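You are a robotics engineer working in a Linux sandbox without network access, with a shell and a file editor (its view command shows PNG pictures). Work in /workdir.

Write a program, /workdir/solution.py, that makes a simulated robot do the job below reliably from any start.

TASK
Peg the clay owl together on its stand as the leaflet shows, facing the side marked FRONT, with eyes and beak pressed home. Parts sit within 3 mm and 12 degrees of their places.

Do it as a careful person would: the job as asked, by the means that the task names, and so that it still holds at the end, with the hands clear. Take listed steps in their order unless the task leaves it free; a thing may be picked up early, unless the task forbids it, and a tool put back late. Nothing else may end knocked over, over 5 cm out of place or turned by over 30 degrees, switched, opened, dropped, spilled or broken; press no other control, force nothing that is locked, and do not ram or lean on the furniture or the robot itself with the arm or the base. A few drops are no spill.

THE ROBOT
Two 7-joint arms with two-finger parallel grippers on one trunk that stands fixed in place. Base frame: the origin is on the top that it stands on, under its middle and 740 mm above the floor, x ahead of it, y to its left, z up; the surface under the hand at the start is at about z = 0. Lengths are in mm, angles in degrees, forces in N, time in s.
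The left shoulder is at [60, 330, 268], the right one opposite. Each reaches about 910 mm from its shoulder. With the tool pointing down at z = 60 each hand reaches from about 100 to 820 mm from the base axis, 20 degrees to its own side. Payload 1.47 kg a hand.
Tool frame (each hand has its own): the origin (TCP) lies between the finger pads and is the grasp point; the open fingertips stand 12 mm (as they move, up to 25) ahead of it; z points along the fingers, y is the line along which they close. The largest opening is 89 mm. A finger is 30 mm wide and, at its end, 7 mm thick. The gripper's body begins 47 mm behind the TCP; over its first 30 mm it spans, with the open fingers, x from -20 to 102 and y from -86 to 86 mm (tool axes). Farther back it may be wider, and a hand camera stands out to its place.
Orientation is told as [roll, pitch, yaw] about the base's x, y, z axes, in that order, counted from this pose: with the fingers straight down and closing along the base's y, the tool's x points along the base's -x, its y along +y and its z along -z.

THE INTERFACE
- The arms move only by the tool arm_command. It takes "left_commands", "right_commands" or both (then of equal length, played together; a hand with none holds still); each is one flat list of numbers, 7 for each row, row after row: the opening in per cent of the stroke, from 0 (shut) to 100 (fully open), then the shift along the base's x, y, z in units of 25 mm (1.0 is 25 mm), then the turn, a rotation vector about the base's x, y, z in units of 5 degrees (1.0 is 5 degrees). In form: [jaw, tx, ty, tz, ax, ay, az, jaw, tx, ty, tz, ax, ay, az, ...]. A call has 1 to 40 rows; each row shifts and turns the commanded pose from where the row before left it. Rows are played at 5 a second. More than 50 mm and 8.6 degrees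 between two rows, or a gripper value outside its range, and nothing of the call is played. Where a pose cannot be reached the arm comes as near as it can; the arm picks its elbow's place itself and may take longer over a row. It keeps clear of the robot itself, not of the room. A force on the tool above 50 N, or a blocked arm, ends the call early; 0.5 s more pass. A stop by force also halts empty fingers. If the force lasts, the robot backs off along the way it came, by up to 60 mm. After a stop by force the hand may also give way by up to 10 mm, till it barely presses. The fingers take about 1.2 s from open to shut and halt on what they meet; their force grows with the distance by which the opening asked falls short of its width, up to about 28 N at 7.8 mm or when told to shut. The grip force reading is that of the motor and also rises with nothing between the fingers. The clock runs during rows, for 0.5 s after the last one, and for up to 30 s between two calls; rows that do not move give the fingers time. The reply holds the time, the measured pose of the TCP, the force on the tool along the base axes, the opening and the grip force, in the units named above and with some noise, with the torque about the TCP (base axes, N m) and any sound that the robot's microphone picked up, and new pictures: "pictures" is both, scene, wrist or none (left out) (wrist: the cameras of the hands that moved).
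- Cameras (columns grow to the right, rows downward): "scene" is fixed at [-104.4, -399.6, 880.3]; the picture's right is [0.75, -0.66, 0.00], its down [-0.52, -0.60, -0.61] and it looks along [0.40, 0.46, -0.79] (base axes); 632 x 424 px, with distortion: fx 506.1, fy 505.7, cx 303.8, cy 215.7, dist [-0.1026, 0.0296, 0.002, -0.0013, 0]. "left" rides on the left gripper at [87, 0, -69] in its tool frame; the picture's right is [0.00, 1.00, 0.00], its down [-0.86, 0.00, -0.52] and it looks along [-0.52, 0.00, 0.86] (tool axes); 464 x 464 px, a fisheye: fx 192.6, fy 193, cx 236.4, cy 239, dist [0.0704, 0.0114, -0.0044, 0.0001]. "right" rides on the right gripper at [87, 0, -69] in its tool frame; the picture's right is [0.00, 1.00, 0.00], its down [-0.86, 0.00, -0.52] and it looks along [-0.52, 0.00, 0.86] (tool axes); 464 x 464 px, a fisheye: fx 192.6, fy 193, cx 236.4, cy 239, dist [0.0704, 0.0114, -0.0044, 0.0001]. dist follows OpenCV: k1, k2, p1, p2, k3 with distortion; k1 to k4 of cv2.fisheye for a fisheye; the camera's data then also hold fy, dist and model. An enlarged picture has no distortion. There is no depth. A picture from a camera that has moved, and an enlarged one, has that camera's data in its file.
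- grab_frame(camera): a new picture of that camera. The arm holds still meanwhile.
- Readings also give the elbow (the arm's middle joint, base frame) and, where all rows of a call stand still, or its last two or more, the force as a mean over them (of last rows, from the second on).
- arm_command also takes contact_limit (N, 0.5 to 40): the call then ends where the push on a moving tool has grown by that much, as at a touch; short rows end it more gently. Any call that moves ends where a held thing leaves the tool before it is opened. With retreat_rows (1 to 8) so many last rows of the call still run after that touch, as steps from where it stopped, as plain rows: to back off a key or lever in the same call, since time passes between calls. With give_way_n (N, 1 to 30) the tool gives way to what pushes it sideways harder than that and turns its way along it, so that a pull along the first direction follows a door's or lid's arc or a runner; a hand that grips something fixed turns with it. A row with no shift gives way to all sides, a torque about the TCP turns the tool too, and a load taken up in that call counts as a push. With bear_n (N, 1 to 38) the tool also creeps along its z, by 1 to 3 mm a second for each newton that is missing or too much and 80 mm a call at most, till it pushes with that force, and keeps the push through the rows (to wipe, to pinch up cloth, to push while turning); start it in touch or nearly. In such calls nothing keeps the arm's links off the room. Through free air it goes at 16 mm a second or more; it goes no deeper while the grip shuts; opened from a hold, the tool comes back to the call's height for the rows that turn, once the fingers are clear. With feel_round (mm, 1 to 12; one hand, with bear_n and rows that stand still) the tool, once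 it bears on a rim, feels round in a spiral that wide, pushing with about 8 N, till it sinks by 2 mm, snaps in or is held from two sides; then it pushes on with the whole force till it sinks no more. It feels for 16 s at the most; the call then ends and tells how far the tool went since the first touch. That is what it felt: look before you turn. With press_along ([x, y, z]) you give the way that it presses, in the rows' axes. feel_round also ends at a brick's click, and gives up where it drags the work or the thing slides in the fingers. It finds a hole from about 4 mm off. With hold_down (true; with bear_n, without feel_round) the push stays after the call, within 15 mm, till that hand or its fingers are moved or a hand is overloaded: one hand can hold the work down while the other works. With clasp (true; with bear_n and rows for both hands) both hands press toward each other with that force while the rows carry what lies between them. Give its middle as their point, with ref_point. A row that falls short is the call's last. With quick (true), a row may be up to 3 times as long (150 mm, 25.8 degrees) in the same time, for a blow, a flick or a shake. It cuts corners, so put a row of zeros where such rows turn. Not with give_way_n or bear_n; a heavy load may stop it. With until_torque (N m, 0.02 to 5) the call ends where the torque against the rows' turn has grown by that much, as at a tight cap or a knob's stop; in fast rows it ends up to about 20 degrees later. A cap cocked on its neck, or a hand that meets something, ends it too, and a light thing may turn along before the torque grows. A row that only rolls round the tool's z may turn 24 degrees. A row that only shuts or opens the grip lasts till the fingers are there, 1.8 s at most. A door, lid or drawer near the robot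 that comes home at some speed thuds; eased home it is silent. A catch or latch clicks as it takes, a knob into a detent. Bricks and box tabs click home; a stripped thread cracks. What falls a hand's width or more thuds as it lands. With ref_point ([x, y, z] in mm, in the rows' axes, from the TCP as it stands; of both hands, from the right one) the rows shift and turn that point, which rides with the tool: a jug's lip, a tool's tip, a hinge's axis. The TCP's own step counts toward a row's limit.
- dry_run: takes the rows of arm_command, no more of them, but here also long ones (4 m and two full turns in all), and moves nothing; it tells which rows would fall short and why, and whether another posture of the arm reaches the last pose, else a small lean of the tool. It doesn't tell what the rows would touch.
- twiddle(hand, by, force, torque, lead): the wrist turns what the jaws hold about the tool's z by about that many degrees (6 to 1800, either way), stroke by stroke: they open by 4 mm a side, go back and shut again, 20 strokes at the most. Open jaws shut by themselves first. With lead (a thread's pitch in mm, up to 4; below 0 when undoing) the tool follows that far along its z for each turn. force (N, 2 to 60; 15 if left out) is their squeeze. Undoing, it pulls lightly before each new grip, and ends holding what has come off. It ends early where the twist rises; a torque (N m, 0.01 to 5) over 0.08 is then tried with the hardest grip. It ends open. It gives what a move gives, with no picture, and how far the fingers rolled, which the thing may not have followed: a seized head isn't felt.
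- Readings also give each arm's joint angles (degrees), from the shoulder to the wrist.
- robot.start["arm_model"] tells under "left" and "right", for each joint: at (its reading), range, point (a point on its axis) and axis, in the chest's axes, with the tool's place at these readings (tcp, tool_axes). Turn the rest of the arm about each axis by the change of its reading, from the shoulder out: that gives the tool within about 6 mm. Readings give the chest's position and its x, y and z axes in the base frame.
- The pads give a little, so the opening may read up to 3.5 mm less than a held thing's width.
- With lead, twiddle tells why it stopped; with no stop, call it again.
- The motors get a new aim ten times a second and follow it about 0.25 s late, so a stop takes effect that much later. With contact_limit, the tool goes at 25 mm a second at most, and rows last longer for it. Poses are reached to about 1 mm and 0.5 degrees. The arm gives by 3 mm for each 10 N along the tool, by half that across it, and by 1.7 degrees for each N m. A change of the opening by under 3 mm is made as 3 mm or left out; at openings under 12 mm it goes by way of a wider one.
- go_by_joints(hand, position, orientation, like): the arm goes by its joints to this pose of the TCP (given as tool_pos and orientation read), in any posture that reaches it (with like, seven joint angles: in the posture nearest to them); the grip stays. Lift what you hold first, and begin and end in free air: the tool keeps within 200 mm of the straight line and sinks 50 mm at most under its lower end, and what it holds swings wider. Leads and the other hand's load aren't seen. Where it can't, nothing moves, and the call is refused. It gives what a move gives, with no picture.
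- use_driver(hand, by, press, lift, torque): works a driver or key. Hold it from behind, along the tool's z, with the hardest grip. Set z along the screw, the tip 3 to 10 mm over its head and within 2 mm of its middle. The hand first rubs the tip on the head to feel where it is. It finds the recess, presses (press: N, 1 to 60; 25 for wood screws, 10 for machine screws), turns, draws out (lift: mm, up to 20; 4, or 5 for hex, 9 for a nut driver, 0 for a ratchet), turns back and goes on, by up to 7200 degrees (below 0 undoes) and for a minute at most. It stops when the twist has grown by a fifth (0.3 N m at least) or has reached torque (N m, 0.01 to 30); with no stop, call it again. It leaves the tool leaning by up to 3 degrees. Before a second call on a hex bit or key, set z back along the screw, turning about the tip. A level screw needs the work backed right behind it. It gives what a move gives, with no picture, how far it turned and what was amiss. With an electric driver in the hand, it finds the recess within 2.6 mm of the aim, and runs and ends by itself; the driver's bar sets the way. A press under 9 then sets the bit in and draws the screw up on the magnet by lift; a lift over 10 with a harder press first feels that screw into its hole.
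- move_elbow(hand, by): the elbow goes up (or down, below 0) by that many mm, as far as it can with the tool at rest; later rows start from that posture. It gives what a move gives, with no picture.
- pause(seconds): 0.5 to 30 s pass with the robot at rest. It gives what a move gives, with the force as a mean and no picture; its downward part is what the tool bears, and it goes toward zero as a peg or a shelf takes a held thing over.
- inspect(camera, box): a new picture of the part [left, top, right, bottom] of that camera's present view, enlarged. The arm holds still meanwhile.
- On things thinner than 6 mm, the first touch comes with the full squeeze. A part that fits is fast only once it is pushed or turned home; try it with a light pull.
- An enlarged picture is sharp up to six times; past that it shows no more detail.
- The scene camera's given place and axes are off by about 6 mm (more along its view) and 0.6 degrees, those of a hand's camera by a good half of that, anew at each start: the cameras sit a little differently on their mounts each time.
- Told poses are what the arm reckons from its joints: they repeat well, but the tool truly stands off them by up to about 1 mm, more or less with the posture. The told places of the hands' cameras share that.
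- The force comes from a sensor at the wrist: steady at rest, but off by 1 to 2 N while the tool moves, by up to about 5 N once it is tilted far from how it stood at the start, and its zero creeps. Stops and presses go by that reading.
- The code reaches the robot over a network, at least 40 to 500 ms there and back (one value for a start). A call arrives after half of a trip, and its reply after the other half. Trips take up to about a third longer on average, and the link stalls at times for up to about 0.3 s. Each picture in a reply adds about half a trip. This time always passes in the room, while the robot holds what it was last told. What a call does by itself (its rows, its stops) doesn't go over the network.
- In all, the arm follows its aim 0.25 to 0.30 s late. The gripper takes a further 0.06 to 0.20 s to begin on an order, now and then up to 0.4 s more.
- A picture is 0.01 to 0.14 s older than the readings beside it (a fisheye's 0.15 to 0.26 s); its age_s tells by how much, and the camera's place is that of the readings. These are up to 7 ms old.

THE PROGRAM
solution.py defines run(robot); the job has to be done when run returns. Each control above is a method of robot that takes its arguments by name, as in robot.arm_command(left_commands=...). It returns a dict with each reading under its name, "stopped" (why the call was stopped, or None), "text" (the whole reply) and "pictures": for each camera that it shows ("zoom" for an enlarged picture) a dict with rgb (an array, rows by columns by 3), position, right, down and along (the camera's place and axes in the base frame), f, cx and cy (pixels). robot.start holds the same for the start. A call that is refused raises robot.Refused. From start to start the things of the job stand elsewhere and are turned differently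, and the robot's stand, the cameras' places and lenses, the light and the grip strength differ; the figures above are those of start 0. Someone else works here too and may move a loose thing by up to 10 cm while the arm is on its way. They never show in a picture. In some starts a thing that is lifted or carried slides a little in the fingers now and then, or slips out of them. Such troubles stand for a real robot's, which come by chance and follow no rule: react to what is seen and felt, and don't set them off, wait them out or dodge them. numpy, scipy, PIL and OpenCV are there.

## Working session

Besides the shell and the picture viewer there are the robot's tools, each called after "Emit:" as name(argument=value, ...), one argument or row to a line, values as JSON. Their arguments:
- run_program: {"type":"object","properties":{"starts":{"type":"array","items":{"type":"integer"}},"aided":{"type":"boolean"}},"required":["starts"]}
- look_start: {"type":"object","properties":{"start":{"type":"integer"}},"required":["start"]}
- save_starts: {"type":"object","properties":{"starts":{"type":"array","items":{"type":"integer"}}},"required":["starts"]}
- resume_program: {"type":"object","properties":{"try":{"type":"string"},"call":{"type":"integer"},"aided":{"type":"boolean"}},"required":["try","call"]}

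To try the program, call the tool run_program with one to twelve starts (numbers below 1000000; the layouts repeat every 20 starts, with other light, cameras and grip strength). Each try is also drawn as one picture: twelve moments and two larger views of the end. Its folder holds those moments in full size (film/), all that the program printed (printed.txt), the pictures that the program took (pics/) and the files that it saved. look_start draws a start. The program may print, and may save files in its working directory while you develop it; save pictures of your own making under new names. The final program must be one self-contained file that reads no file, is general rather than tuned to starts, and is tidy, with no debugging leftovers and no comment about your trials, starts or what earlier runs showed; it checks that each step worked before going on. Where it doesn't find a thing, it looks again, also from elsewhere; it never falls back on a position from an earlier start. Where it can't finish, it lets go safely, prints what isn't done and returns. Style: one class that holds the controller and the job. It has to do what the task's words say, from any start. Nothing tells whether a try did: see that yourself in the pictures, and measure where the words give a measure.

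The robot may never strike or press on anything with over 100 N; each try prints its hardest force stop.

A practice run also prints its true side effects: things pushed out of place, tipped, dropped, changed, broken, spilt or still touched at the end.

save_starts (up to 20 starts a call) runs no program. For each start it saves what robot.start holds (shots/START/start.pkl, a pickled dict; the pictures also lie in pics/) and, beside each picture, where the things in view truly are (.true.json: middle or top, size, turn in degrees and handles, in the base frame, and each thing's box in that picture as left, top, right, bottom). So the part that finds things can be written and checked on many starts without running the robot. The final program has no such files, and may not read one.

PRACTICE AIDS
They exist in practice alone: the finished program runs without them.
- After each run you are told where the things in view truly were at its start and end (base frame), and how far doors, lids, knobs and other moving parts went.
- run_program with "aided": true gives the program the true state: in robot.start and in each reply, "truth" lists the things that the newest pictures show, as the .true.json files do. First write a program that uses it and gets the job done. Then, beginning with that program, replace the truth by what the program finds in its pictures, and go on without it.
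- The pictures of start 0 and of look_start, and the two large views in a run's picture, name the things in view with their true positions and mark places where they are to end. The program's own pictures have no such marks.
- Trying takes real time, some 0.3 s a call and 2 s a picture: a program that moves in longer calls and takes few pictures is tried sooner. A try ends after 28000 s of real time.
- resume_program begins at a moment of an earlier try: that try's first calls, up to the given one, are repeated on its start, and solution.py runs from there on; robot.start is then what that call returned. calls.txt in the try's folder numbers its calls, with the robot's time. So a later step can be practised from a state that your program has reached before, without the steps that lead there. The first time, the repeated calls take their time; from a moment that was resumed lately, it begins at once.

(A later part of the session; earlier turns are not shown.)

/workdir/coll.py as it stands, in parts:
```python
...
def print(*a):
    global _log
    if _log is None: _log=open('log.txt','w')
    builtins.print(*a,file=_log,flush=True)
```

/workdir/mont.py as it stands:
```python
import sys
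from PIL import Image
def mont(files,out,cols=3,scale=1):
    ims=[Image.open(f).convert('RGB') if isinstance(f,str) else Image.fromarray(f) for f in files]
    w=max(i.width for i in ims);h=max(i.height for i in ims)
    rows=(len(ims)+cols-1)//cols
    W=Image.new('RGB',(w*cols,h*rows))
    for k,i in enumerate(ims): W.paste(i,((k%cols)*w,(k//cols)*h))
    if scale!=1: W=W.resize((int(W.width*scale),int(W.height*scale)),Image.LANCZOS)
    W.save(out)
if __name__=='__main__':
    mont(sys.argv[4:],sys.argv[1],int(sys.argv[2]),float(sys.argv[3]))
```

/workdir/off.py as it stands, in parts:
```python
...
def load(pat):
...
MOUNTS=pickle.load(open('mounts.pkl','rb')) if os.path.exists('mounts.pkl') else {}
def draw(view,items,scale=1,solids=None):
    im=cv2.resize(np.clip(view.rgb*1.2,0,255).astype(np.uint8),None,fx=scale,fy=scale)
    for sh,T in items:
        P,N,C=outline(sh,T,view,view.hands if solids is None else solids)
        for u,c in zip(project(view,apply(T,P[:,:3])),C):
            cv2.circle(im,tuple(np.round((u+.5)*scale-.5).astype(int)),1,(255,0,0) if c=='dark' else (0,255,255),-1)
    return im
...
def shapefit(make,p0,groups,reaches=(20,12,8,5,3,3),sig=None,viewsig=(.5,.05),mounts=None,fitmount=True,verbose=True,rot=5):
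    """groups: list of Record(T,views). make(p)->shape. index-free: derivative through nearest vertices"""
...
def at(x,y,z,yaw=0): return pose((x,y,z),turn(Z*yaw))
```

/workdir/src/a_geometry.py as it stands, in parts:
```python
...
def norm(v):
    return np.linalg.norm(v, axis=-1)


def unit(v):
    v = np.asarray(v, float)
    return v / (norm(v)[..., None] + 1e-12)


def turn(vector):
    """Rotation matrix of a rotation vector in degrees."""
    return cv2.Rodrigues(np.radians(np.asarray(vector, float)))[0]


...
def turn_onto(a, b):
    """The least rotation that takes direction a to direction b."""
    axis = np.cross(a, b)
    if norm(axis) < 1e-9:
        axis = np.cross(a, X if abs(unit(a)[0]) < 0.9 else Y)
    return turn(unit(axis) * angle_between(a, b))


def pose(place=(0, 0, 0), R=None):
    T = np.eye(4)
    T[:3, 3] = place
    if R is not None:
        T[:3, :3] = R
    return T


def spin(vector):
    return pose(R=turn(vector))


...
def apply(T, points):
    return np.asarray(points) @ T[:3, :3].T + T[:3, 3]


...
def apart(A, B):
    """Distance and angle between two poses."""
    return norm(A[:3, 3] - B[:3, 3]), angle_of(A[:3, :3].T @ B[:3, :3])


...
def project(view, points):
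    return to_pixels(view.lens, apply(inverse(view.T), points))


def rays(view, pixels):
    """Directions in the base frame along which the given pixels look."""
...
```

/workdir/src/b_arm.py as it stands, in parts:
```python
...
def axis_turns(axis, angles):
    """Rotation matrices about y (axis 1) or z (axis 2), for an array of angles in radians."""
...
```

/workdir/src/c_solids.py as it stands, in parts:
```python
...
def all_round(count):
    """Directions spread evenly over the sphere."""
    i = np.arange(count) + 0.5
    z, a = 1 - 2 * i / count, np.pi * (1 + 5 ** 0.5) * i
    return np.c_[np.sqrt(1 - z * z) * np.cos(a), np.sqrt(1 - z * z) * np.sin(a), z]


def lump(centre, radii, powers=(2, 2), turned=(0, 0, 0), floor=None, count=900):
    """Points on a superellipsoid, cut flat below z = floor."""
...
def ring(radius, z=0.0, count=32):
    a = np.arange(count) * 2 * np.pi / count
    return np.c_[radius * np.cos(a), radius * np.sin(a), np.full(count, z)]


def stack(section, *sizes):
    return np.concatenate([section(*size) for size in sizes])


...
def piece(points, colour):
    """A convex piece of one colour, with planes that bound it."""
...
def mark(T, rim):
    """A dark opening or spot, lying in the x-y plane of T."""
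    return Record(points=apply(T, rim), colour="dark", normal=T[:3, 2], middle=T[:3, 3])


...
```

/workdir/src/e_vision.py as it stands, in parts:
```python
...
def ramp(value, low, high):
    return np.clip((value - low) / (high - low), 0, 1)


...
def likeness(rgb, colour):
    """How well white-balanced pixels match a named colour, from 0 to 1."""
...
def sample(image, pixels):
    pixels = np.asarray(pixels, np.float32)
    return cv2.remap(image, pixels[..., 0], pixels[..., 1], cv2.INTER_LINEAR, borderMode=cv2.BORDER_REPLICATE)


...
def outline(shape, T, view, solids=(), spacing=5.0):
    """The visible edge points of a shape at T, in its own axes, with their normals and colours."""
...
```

View /workdir/v/m.png

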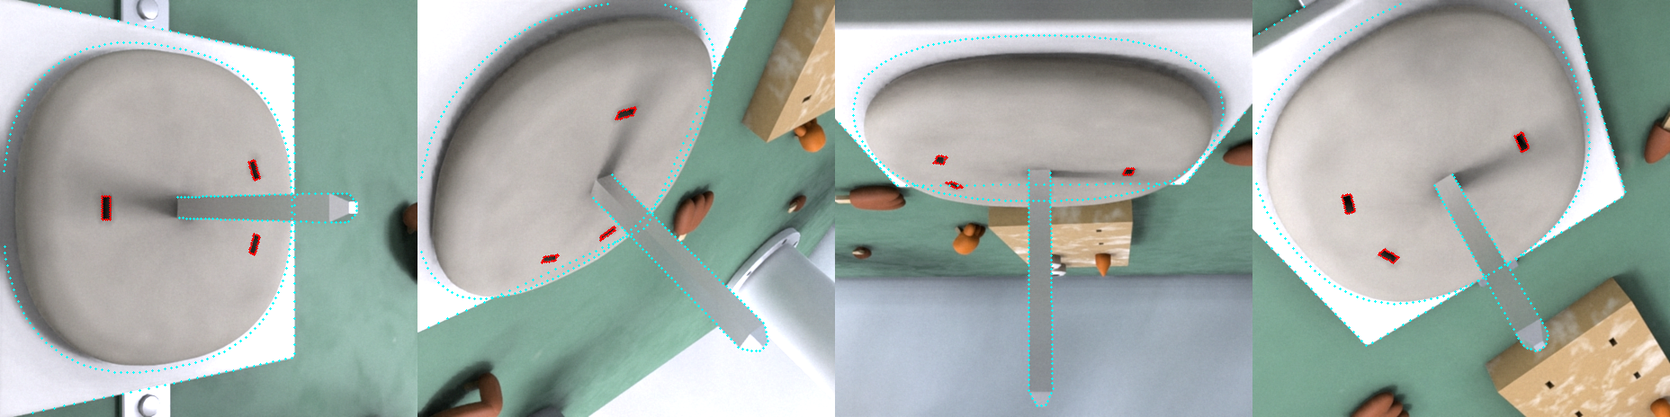

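```bash
cd /workdir; cat >> src/e_vision.py <<'EOF'


SIGHTS = all_round(300)
ATTITUDES = np.array([turn_onto(d, Z) for d in all_round(70)])
ATTITUDES = (axis_turns(2, np.radians(np.arange(0, 360, 24)))[:, None] @ ATTITUDES).reshape(-1, 3, 3)


def silhouettes(shape, count=28):
    """For each of SIGHTS, points and normals of the outline of a shape's clay, in its own axes."""
    clay = [p.points for p in shape.pieces if p.colour != "wood"]
    every = np.concatenate(clay)
    out = []
    for sight in SIGHTS:
        axes = turn_onto(Z, sight)[:, :2]
        scale = 90 / shape.reach
        image = np.zeros((200, 200), np.uint8)
        for points in clay:
            flat = (points - shape.middle) @ axes * scale + 100
            cv2.fillConvexPoly(image, cv2.convexHull(flat.round().astype(np.int32)), 1)
        line = max(cv2.findContours(image, cv2.RETR_EXTERNAL, cv2.CHAIN_APPROX_NONE)[0], key=len)[:, 0]
        i = np.arange(count) * len(line) // count
        normals = unit((line[(i + 4) % len(line)] - line[i - 4])[:, ::-1] * [-1, 1])
        flat = (line[i] - 100) / scale
        depth = ((every - shape.middle) @ sight)[cKDTree((every - shape.middle) @ axes).query(flat)[1]]
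        out.append([flat @ axes.T + depth[:, None] * sight, normals @ axes.T])
    return np.array(out, np.float32)


def edge_map(view, colour):
    """Per pixel: signed distance to the rim of what has this colour, its direction, and whether bare table shows."""
    smooth = cv2.GaussianBlur(view.rgb, (0, 0), 1.0)
    mask = (likeness(smooth, colour) > 0.5).astype(np.uint8)
    if colour == "grey":
        mask = cv2.morphologyEx(mask, cv2.MORPH_OPEN, np.ones((5, 5), np.uint8))
        cv2.drawContours(mask, cv2.findContours(mask, cv2.RETR_EXTERNAL, cv2.CHAIN_APPROX_SIMPLE)[0], -1, 1, -1)
        mask &= likeness(smooth, "green") < 0.5
    distance = (np.minimum(cv2.distanceTransform(1 - mask, cv2.DIST_L2, 5), 500)
                - np.minimum(cv2.distanceTransform(mask, cv2.DIST_L2, 5), 500))
    slope = unit(np.dstack(np.gradient(cv2.GaussianBlur(distance, (0, 0), 2.0))[::-1]))
    return np.dstack([distance, slope, likeness(smooth, "green")]).astype(np.float32)


def likely_poses(shape, views, maps, middles, attitudes, keep=4):
    """Fits many first guesses to the coloured patches in the views; gives the best distinct poses."""
    if shape.silhouettes is None:
        shape.silhouettes = silhouettes(shape)
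    R, t = np.float32(attitudes), np.float32(middles)
    for soft, share in ((6, 1), (5, 1), (4, 0.5), (3, 1), (3, 0.5), (2, 1), (1.5, 0.5), (1, 1), (1, 1), (1, 1)):
        H = np.tile(np.diag([0.3] * 3 + [0.004 * shape.reach ** 2 * 20] * 3), (len(R), 1, 1))
        G, cost = np.zeros((len(R), 6, 1)), np.zeros(len(R))
        for view, edges in zip(views, maps):
            eye = view.T[:3, 3]
            which = (np.einsum("nij,ni->nj", R, eye - t) @ SIGHTS.T).argmax(1)
            arms, normals = np.moveaxis(shape.silhouettes[which] @ R.transpose(0, 2, 1)[:, None], 1, 0)
            seen = sample(edges, project(view, arms + t[:, None]))
            miss = seen[..., 0] * (((t - eye) @ view.T[:3, 2]) / view.lens.K[0, 0])[:, None]
            agree = ramp((seen[..., 1:3] * unit(normals @ view.T[:3, :2])).sum(-1), 0.3, 0.8)
            bare = seen[..., 3] * (miss > 0)
            cost += (np.minimum(np.abs(miss) + 1.5 * (1 - agree), 1.5) + bare * np.minimum(miss, 4)).mean(1)
            weight = agree * (1 / (1 + (miss / soft) ** 2) + 0.5 * bare / (1 + np.abs(miss) / soft))
            J = np.concatenate([normals, np.cross(arms, normals)], -1)
            Jt = (J * weight[..., None]).transpose(0, 2, 1)
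            H += Jt @ J
            G -= Jt @ miss[..., None]
        step = np.linalg.solve(H, G)[..., 0]
        order = np.argsort(cost)[:max(int(share * len(R)), min(len(R), 60))]
        R = np.float32(Rotation.from_rotvec(step[order, 3:]).as_matrix() @ R[order])
        t, cost = np.float32(t + step[:, :3])[order], cost[order] / len(views)
    best = []
    for Rk, tk, ck in zip(Rotation.from_matrix(R).as_matrix(), t, cost):
        T = pose(tk - Rk @ shape.middle, Rk)
        if ck < cost[0] + 0.35 and all(differ(shape, T, B) > 4 for _, B in best):
            best.append((ck, T))
        if len(best) == keep:
            break
    return best


def nearest_twin(shape, T, to):
    """Of the poses that look the same as T, the one that is turned most like another."""
    if shape.twins == 0:
        return pose(T[:3, 3], turn_onto(to[:3, 2], T[:3, 2]) @ to[:3, :3])
    return min((T @ spin(Z * 360 * k / shape.twins) for k in range(shape.twins)), key=lambda A: apart(A, to)[1])


def differ(shape, A, B):
    """How far, at the most, a shape's points lie apart in two poses."""
    return norm(apply(nearest_twin(shape, A, B), shape.hull) - apply(B, shape.hull)).max()
EOF
cat >> src/c_solids.py <<'EOF'


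def surface(points, spacing):
    """Points about so far apart all over the hull of the given ones."""
    out = [points]
    for a, b, c in points[ConvexHull(points).simplices]:
        n = int(max(norm(b - a), norm(c - a)) / spacing) + 1
        if n > 1:
            i, j = np.triu_indices(n + 1)
            out.append(a + np.outer(i / n, b - a) + np.outer(1 - j / n, c - a))
    out = np.concatenate(out)
    return out[np.unique((out / spacing).round(), axis=0, return_index=True)[1]]


def solid(pieces, marks=(), twins=1, spacing=2.0, **more):
    """A thing's shape; twins is how often it looks the same in a turn about its z (0: always)."""
    points = np.concatenate([p.points for p in pieces])
    middle = (points.min(0) + points.max(0)) / 2
    return Record(pieces=pieces, marks=list(marks), twins=twins, middle=middle, reach=norm(points - middle).max(),
                  colour=pieces[0].colour, hull=points[np.unique((points @ all_round(600).T).argmax(0))],
                  skin=np.concatenate([surface(p.points, spacing) for p in pieces]), silhouettes=None, **more)
EOF
cat > mk.py <<'EOF'
from off import *
def S(P,M=(),**k): return Record(pieces=P,marks=list(M),**k)
def peg(p=(8,3,9.5,12,5,1)): return piece(stack(oblong,(p[0],p[1],2),(p[0],p[1],-p[2]),(p[4],p[5],-p[3])),'wood')
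PEG=[8,3,9.5,12,5,1]
def tuft(p): return S([piece(lump((0,0,p[0]),p[1:4],p[4:6],floor=0),'brown'),peg(p[6:])])
tuft.p=[1,8,6,20,2,2]+PEG
def tail(p): return S([piece(lump((0,0,p[0]),p[1:4],(2,p[4]),floor=0),'brown')]+[piece(lump((s*p[5],0,p[6]),p[7:10],(2,p[4]),turned=(0,s*p[10]*5,0),floor=0),'brown') for s in(1,-1)]+[peg(p[11:])])
tail.p=[13,6,6,19,2, 7,13,6.5,6,19,3]+PEG
def foot(p): return S([piece(lump((0,p[0],p[1]),p[2:5],p[5:7],floor=0),'orange'),piece(lump((0,p[7],p[8]),p[9:12],count=300),'orange')]+[piece(lump((s*p[12],p[13],p[8]),p[9:12],turned=(0,0,s*p[14]*5),count=300),'orange') for s in(1,-1)]+[peg(p[15:])])
foot.p=[0,5,8.5,10,8,2.5,2.5,-12.5,4,3.3,6,4,6,-11.5,3]+PEG
def wing(p): return S([piece(lump((0,p[0],p[1]),p[2:5],(2,p[5]),turned=(p[6]*5,0,0)),'brown'),piece(lump((0,p[7],p[8]),p[9:12],p[12:14]),'brown'),piece(lump((0,p[14],p[15]),p[16:19],turned=(p[6]*5,0,0),count=300),'brown')]+[piece(lump((s*p[19],p[20],p[21]),p[16:19],turned=(p[6]*5,s*p[22]*5,0),count=300),'brown') for s in(1,-1)]+[peg(p[23:])])
wing.p=[-19,-14,14,4.5,24,2,-1, -6,5,10.5,13,5.5,2.5,2.5, -22,-35,4,3,10,7,-22,-32,0]+PEG
def pin(p=(2,8,12,.6)): return piece(stack(ring,(p[0],2),(p[0],-p[1]),(p[3],-p[2])),'wood')
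def beak(p): return S([piece(stack(ring,(p[0],0),(p[1],p[2]),(p[3],p[4])),'orange')])
beak.p=[7,6.3,8,.8,19]
def eye(p): return S([piece(stack(ring,(p[0],0),(p[1],p[2]),(p[3],p[4])),'grey'),pin(p[7:])],[mark(at(0,0,p[5]),ring(p[6]))])
eye.p=[10.5,10.5,8,5,9.5,9.7,4.7, 2,8,12,.6]
def centre(V,colour):
    A=np.zeros((3,3));b=np.zeros(3)
    for v in V:
        d=rays(v,[[232,232]])[0];M=np.eye(3)-np.outer(d,d);A+=M;b+=M@v.T[:3,3]
    return np.linalg.solve(A,b)
def init(f,V):
    s=f(np.array(f.p,float));s=solid(s.pieces,s.marks);W=[v for v in V if int(v.name[-6:-4])>=50][:4]
    t=time.time();b=likely_poses(s,W,[edge_map(v,s.colour) for v in W],np.tile(centre(W,0),(len(ATTITUDES),1)),ATTITUDES)
    print([round(c,2) for c,_ in b],time.time()-t);return Record(T=b[0][1],views=V)
EOF
cat > t3.py <<'EOF'
from mk import *
ims=[];m=dict(MOUNTS);out={}
for f,pats in((tail,['004_start0/tail']),(tuft,['004_start0/tuft','005_start1/tuft']),(foot,['004_start0/foot']),(wing,['004_start0/wing'])):
    print(f.__name__);G=[init(f,load(f'runs/{k}_*')) for k in pats]
    p,m=shapefit(f,f.p,G,mounts=m,fitmount=f is tail,viewsig=(.3,.03),reaches=(20,14,10,8,5,3,3))
    ims+=[draw(v,[(f(p),G[0].T)])[40:-40,40:-40] for v in G[0].views[1:8:2]];out[f.__name__]=(p,[g.T for g in G])
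mont(ims,'v/m.png',4);pickle.dump(out,open('fit1.pkl','wb'))
EOF
time python3 t3.py
```

```text
tail
[np.float64(0.99), np.float64(1.01), np.float64(1.28), np.float64(1.31)] 0.4624061584472656
n 1708 med 0.26 p90 1.07 p [12.18, 6.32, 5.41, 17.27, 2.21, 6.96, 12.07, 6.33, 5.41, 17.34, 3.38, 7.43, 2.81, 9.19, 11.08, 4.61, -0.99]
  T [239.55 -96.71   6.04] tilt 92.1 x [-0.06 -1.    0.  ]
  off std [0.17 0.2  0.17 0.01 0.01 0.01]
   ('runs/004_start0', 'right') [-2.9   1.7  15.66] [-0.23  0.33  0.05]
tuft
[np.float64(1.13), np.float64(1.15), np.float64(1.18), np.float64(1.2)] 0.24609804153442383
[np.float64(0.62), np.float64(0.65), np.float64(0.7)] 0.2589991092681885
n 1125 med 0.25 p90 1.45 p [1.7, 7.78, 6.25, 19.1, 1.79, 1.92, 8.1, 3.02, 10.05, 12.07, 5.05, 1.08]
  T [471.31 -13.59  -0.65] tilt 72.0 x [ 0.08 -0.51 -0.86]
  T [150.96  16.86   6.22] tilt 95.0 x [ 0.99 -0.13 -0.01]
  off std [0.23 0.21 0.25 0.01 0.01 0.01]
foot
[np.float64(1.24), np.float64(1.25), np.float64(1.26), np.float64(1.27)] 0.35925984382629395
n 576 med 0.97 p90 2.73 p [-1.61, 6.79, 7.85, 10.77, 8.73, 2.22, 2.38, -15.63, 4.13, 4.77, 4.2, 4.23, 5.26, -13.94, 2.51, 8.75, 1.36, 6.58, 12.46, 2.08, 0.58]
  T [ 289.72 -206.59   10.68] tilt 68.0 x [0.25 0.86 0.45]
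  off std [0.25 0.31 0.29 0.01 0.01 0.  ]
wing
[np.float64(1.26), np.float64(1.28), np.float64(1.29), np.float64(1.36)] 0.47719812393188477
n 475 med 0.84 p90 2.32 p [-21.74, -14.82, 13.74, 6.06, 23.75, 1.8, 1.84, -10.56, 4.55, 10.86, 11.15, 7.7, 2.58, 2.27, -17.41, -32.46, 3.73, 0.84, 11.15, 7.71, -18.75, -32.78, 2.95, 8.48, 2.86, 9.5, 11.62, 5.0, 0.87]
  T [513.02 393.34  25.95] tilt 51.0 x [ 0.27  0.72 -0.64]
  off std [0.23 0.25 0.29 0.01 0.01 0.01]
real	0m9.349s
user	0m13.700s
sys	0m0.191s
```

View /workdir/v/m.png

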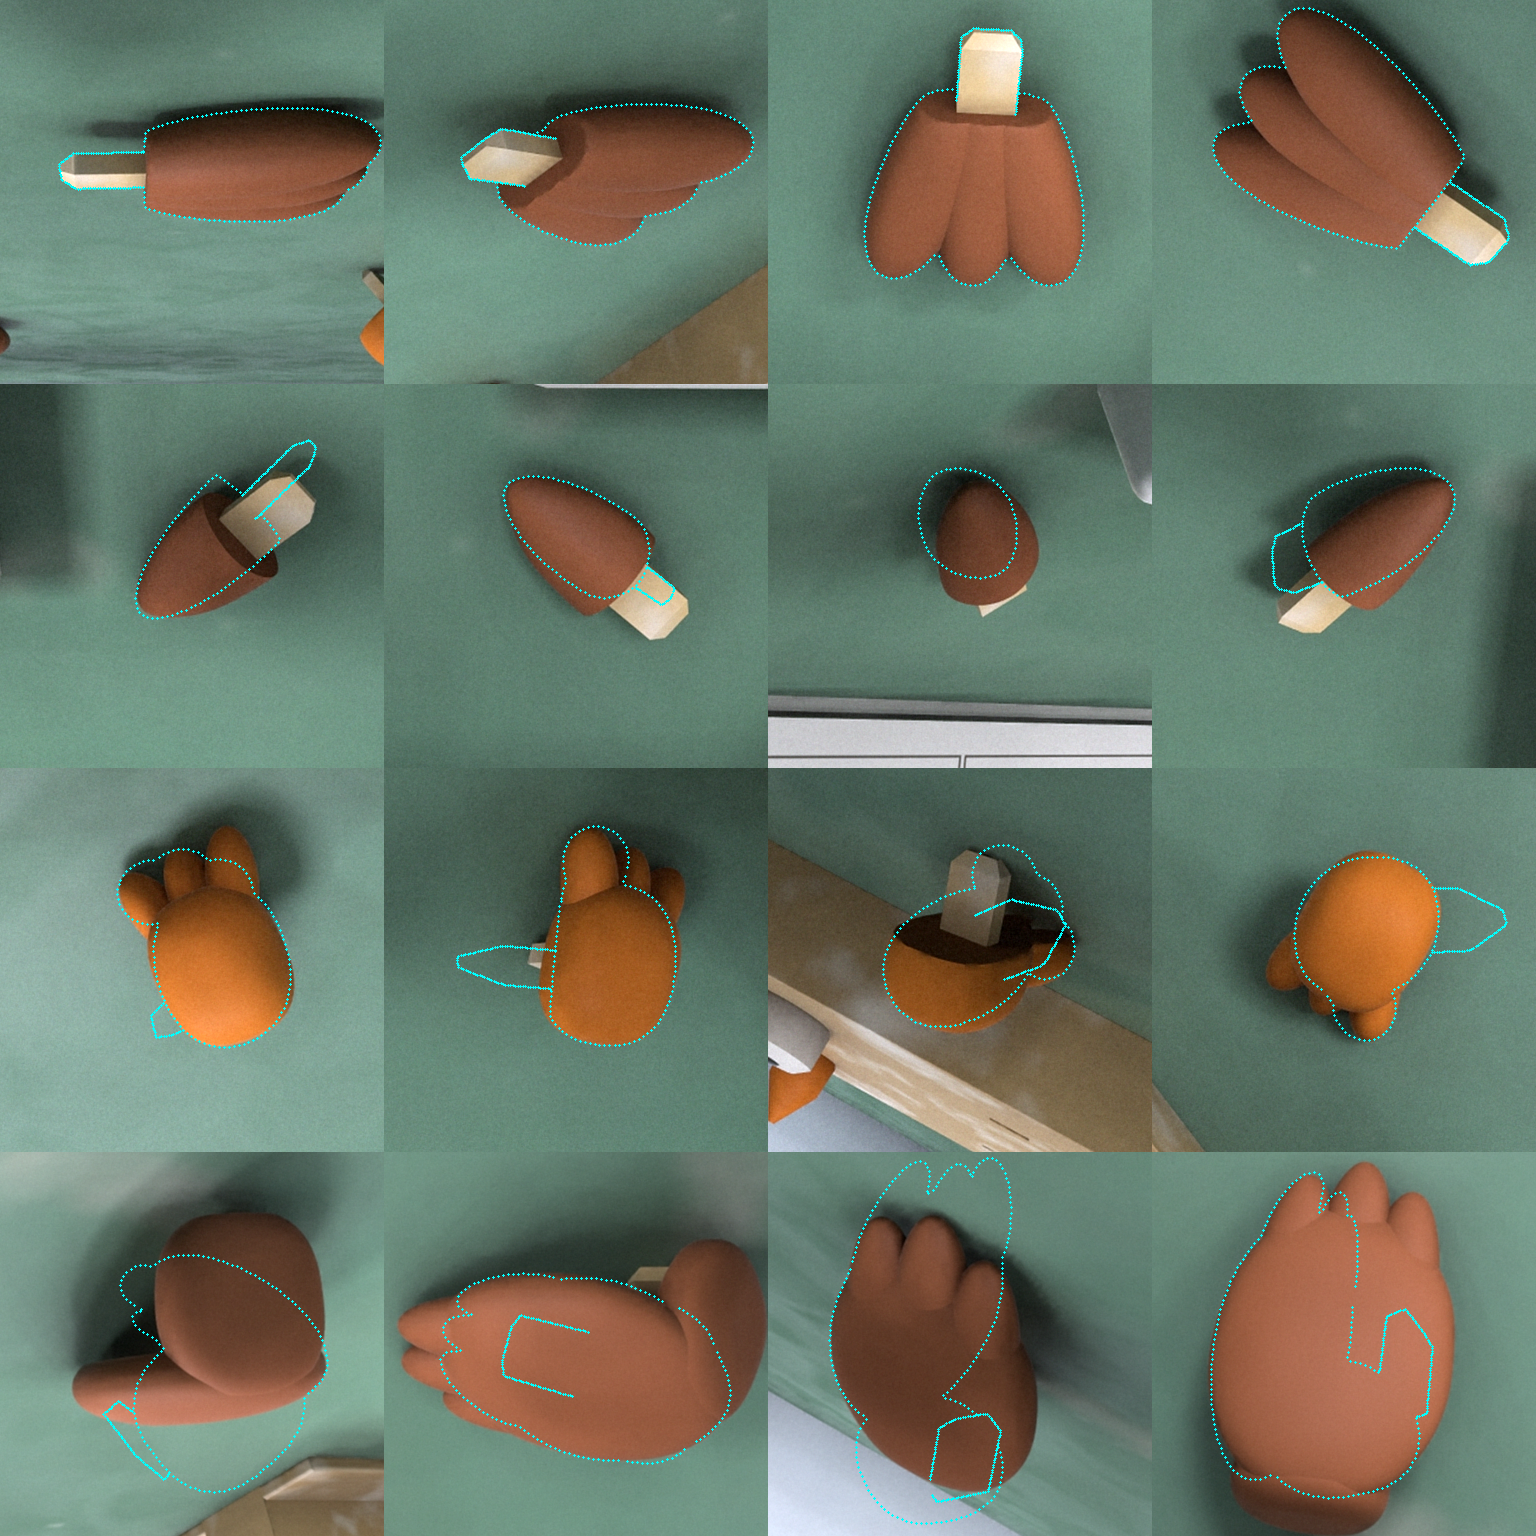

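```bash
cd /workdir; cat >> mk.py <<'EOF'
def tinit(f,V,c,yaw,tilt):
    s=f(np.array(f.p,float));s=solid(s.pieces,s.marks);E=[edge_map(v,s.colour) for v in V];best=[]
    for a in(0,180):
        for sg in(1,-1):
            R=turn(Z*(yaw+a))@turn(X*tilt*sg);T=pose(c-R@s.middle,R);cost=0
            for v,e in zip(V,E):
                P,N,C=outline(s,T,v);cost+=np.abs(sample(e,project(v,apply(T,P[C!='wood']))[None])[0,:,0]).mean()
            best.append((cost/len(V),T))
    c,T=min(best,key=lambda a:a[0]);print(c);return Record(T=T,views=V)
def size(s): P=np.concatenate([p.points for p in s.pieces]);return np.ptp(P,axis=0),(P.min(0)+P.max(0))/2
EOF
cat > t3.py <<'EOF'
from mk import *
ims=[];m=dict(MOUNTS);out={}
wing.p[6]=0
for f,pats in((tuft,[('004_start0/tuft',[467,-16,6],-44,95),('005_start1/tuft',[150,13,6],-8,95)]),(tail,[('004_start0/tail',[249,-97,6],86,92)]),(foot,[('004_start0/foot',[297,-208,8],119,39)]),(wing,[('004_start0/wing',[513,382,6],-160,65)])):
    print(f.__name__);G=[tinit(f,load(f'runs/{k[0]}_*'),*k[1:]) for k in pats]
    sig=[1.]*(len(f.p)-6)+[.1,.1,.2,.2,.2,.05]
    p,m=shapefit(f,f.p,G,mounts=m,sig=np.array(sig)*.1,fitmount=f is tuft,viewsig=(.3,.03),reaches=(40,30,20,20,14),verbose=False)
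    p,m=shapefit(f,p,G,mounts=m,sig=sig,fitmount=f is tuft,viewsig=(.3,.03),reaches=(20,14,10,8,5,5,3,3))
    sz,mid=size(f(p));print('  size',sz,apply(G[0].T,mid))
    ims+=[draw(v,[(f(p),G[0].T)])[40:-40,40:-40] for v in G[0].views[0:8:2]];out[f.__name__]=(p,[g.T for g in G])
mont(ims,'v/m.png',4,.9);pickle.dump(out,open('fit1.pkl','wb'));pickle.dump(m,open('mounts.pkl','wb'))
EOF
time python3 t3.py
```

```text
tuft
15.042276
4.036399
n 1911 med 0.13 p90 0.62 p [1.89, 7.69, 6.1, 18.91, 1.8, 1.82, 7.94, 3.07, 9.8, 11.84, 4.96, 1.01]
  T [470.11 -12.8    6.3 ] tilt 94.8 x [ 0.68 -0.67  0.3 ]
  T [150.87  16.81   6.06] tilt 94.9 x [-0.99  0.13  0.  ]
  off std [0.19 0.19 0.24 0.01 0.01 0.01]
   ('runs/004_start0', 'right') [-3.31  2.19  4.52] [-0.13  0.3  -0.05]
   ('runs/005_start1', 'right') [-1.21 -1.23 -1.46] [-0.19  0.22 -0.  ]
  size [15.32 12.19 32.61] [467.08 -16.05   5.93]
tail
15.398027
n 1718 med 0.2 p90 0.9 p [13.14, 6.76, 5.83, 18.48, 2.22, 7.55, 13.08, 6.76, 5.84, 18.48, 3.34, 7.98, 3.04, 9.84, 11.89, 4.99, 1.0]
  T [238.76 -96.84   6.06] tilt 92.2 x [-0.06 -1.   -0.  ]
  off std [0.22 0.16 0.19 0.01 0.01 0.01]
  size [32.38 11.68 43.51] [248.6  -97.43   5.69]
foot
18.676973
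n 1424 med 0.19 p90 0.76 p [0.9, 3.94, 8.91, 11.05, 8.99, 2.64, 2.49, -9.7, 3.03, 3.5, 7.03, 4.47, 6.16, -9.8, 3.23, 8.03, 3.0, 9.86, 11.88, 5.03, 1.02]
  T [ 294.66 -209.63    9.4 ] tilt 39.1 x [-0.49  0.87 -0.  ]
  off std [0.2  0.25 0.13 0.   0.01 0.01]
  size [20.04 28.68 24.81] [ 296.56 -208.56    8.3 ]
wing
43.19145
n 509 med 0.67 p90 2.35 p [-20.15, -15.24, 21.88, 5.53, 16.76, 2.25, -0.36, -9.5, 0.41, 13.74, 12.99, 2.69, 2.02, 1.34, -18.1, -32.26, 6.77, 1.51, 5.78, 6.2, -18.93, -31.07, -0.29, 8.01, 2.98, 9.42, 11.99, 5.0, 1.0]
  T [527.82 370.04  -0.88] tilt 84.7 x [-0.82 -0.41 -0.4 ]
  off std [0.54 0.4  0.42 0.01 0.01 0.01]
  size [43.7  29.18 41.09] [516.3  385.     7.66]
real	0m18.227s
user	0m24.192s
sys	0m0.486s
```

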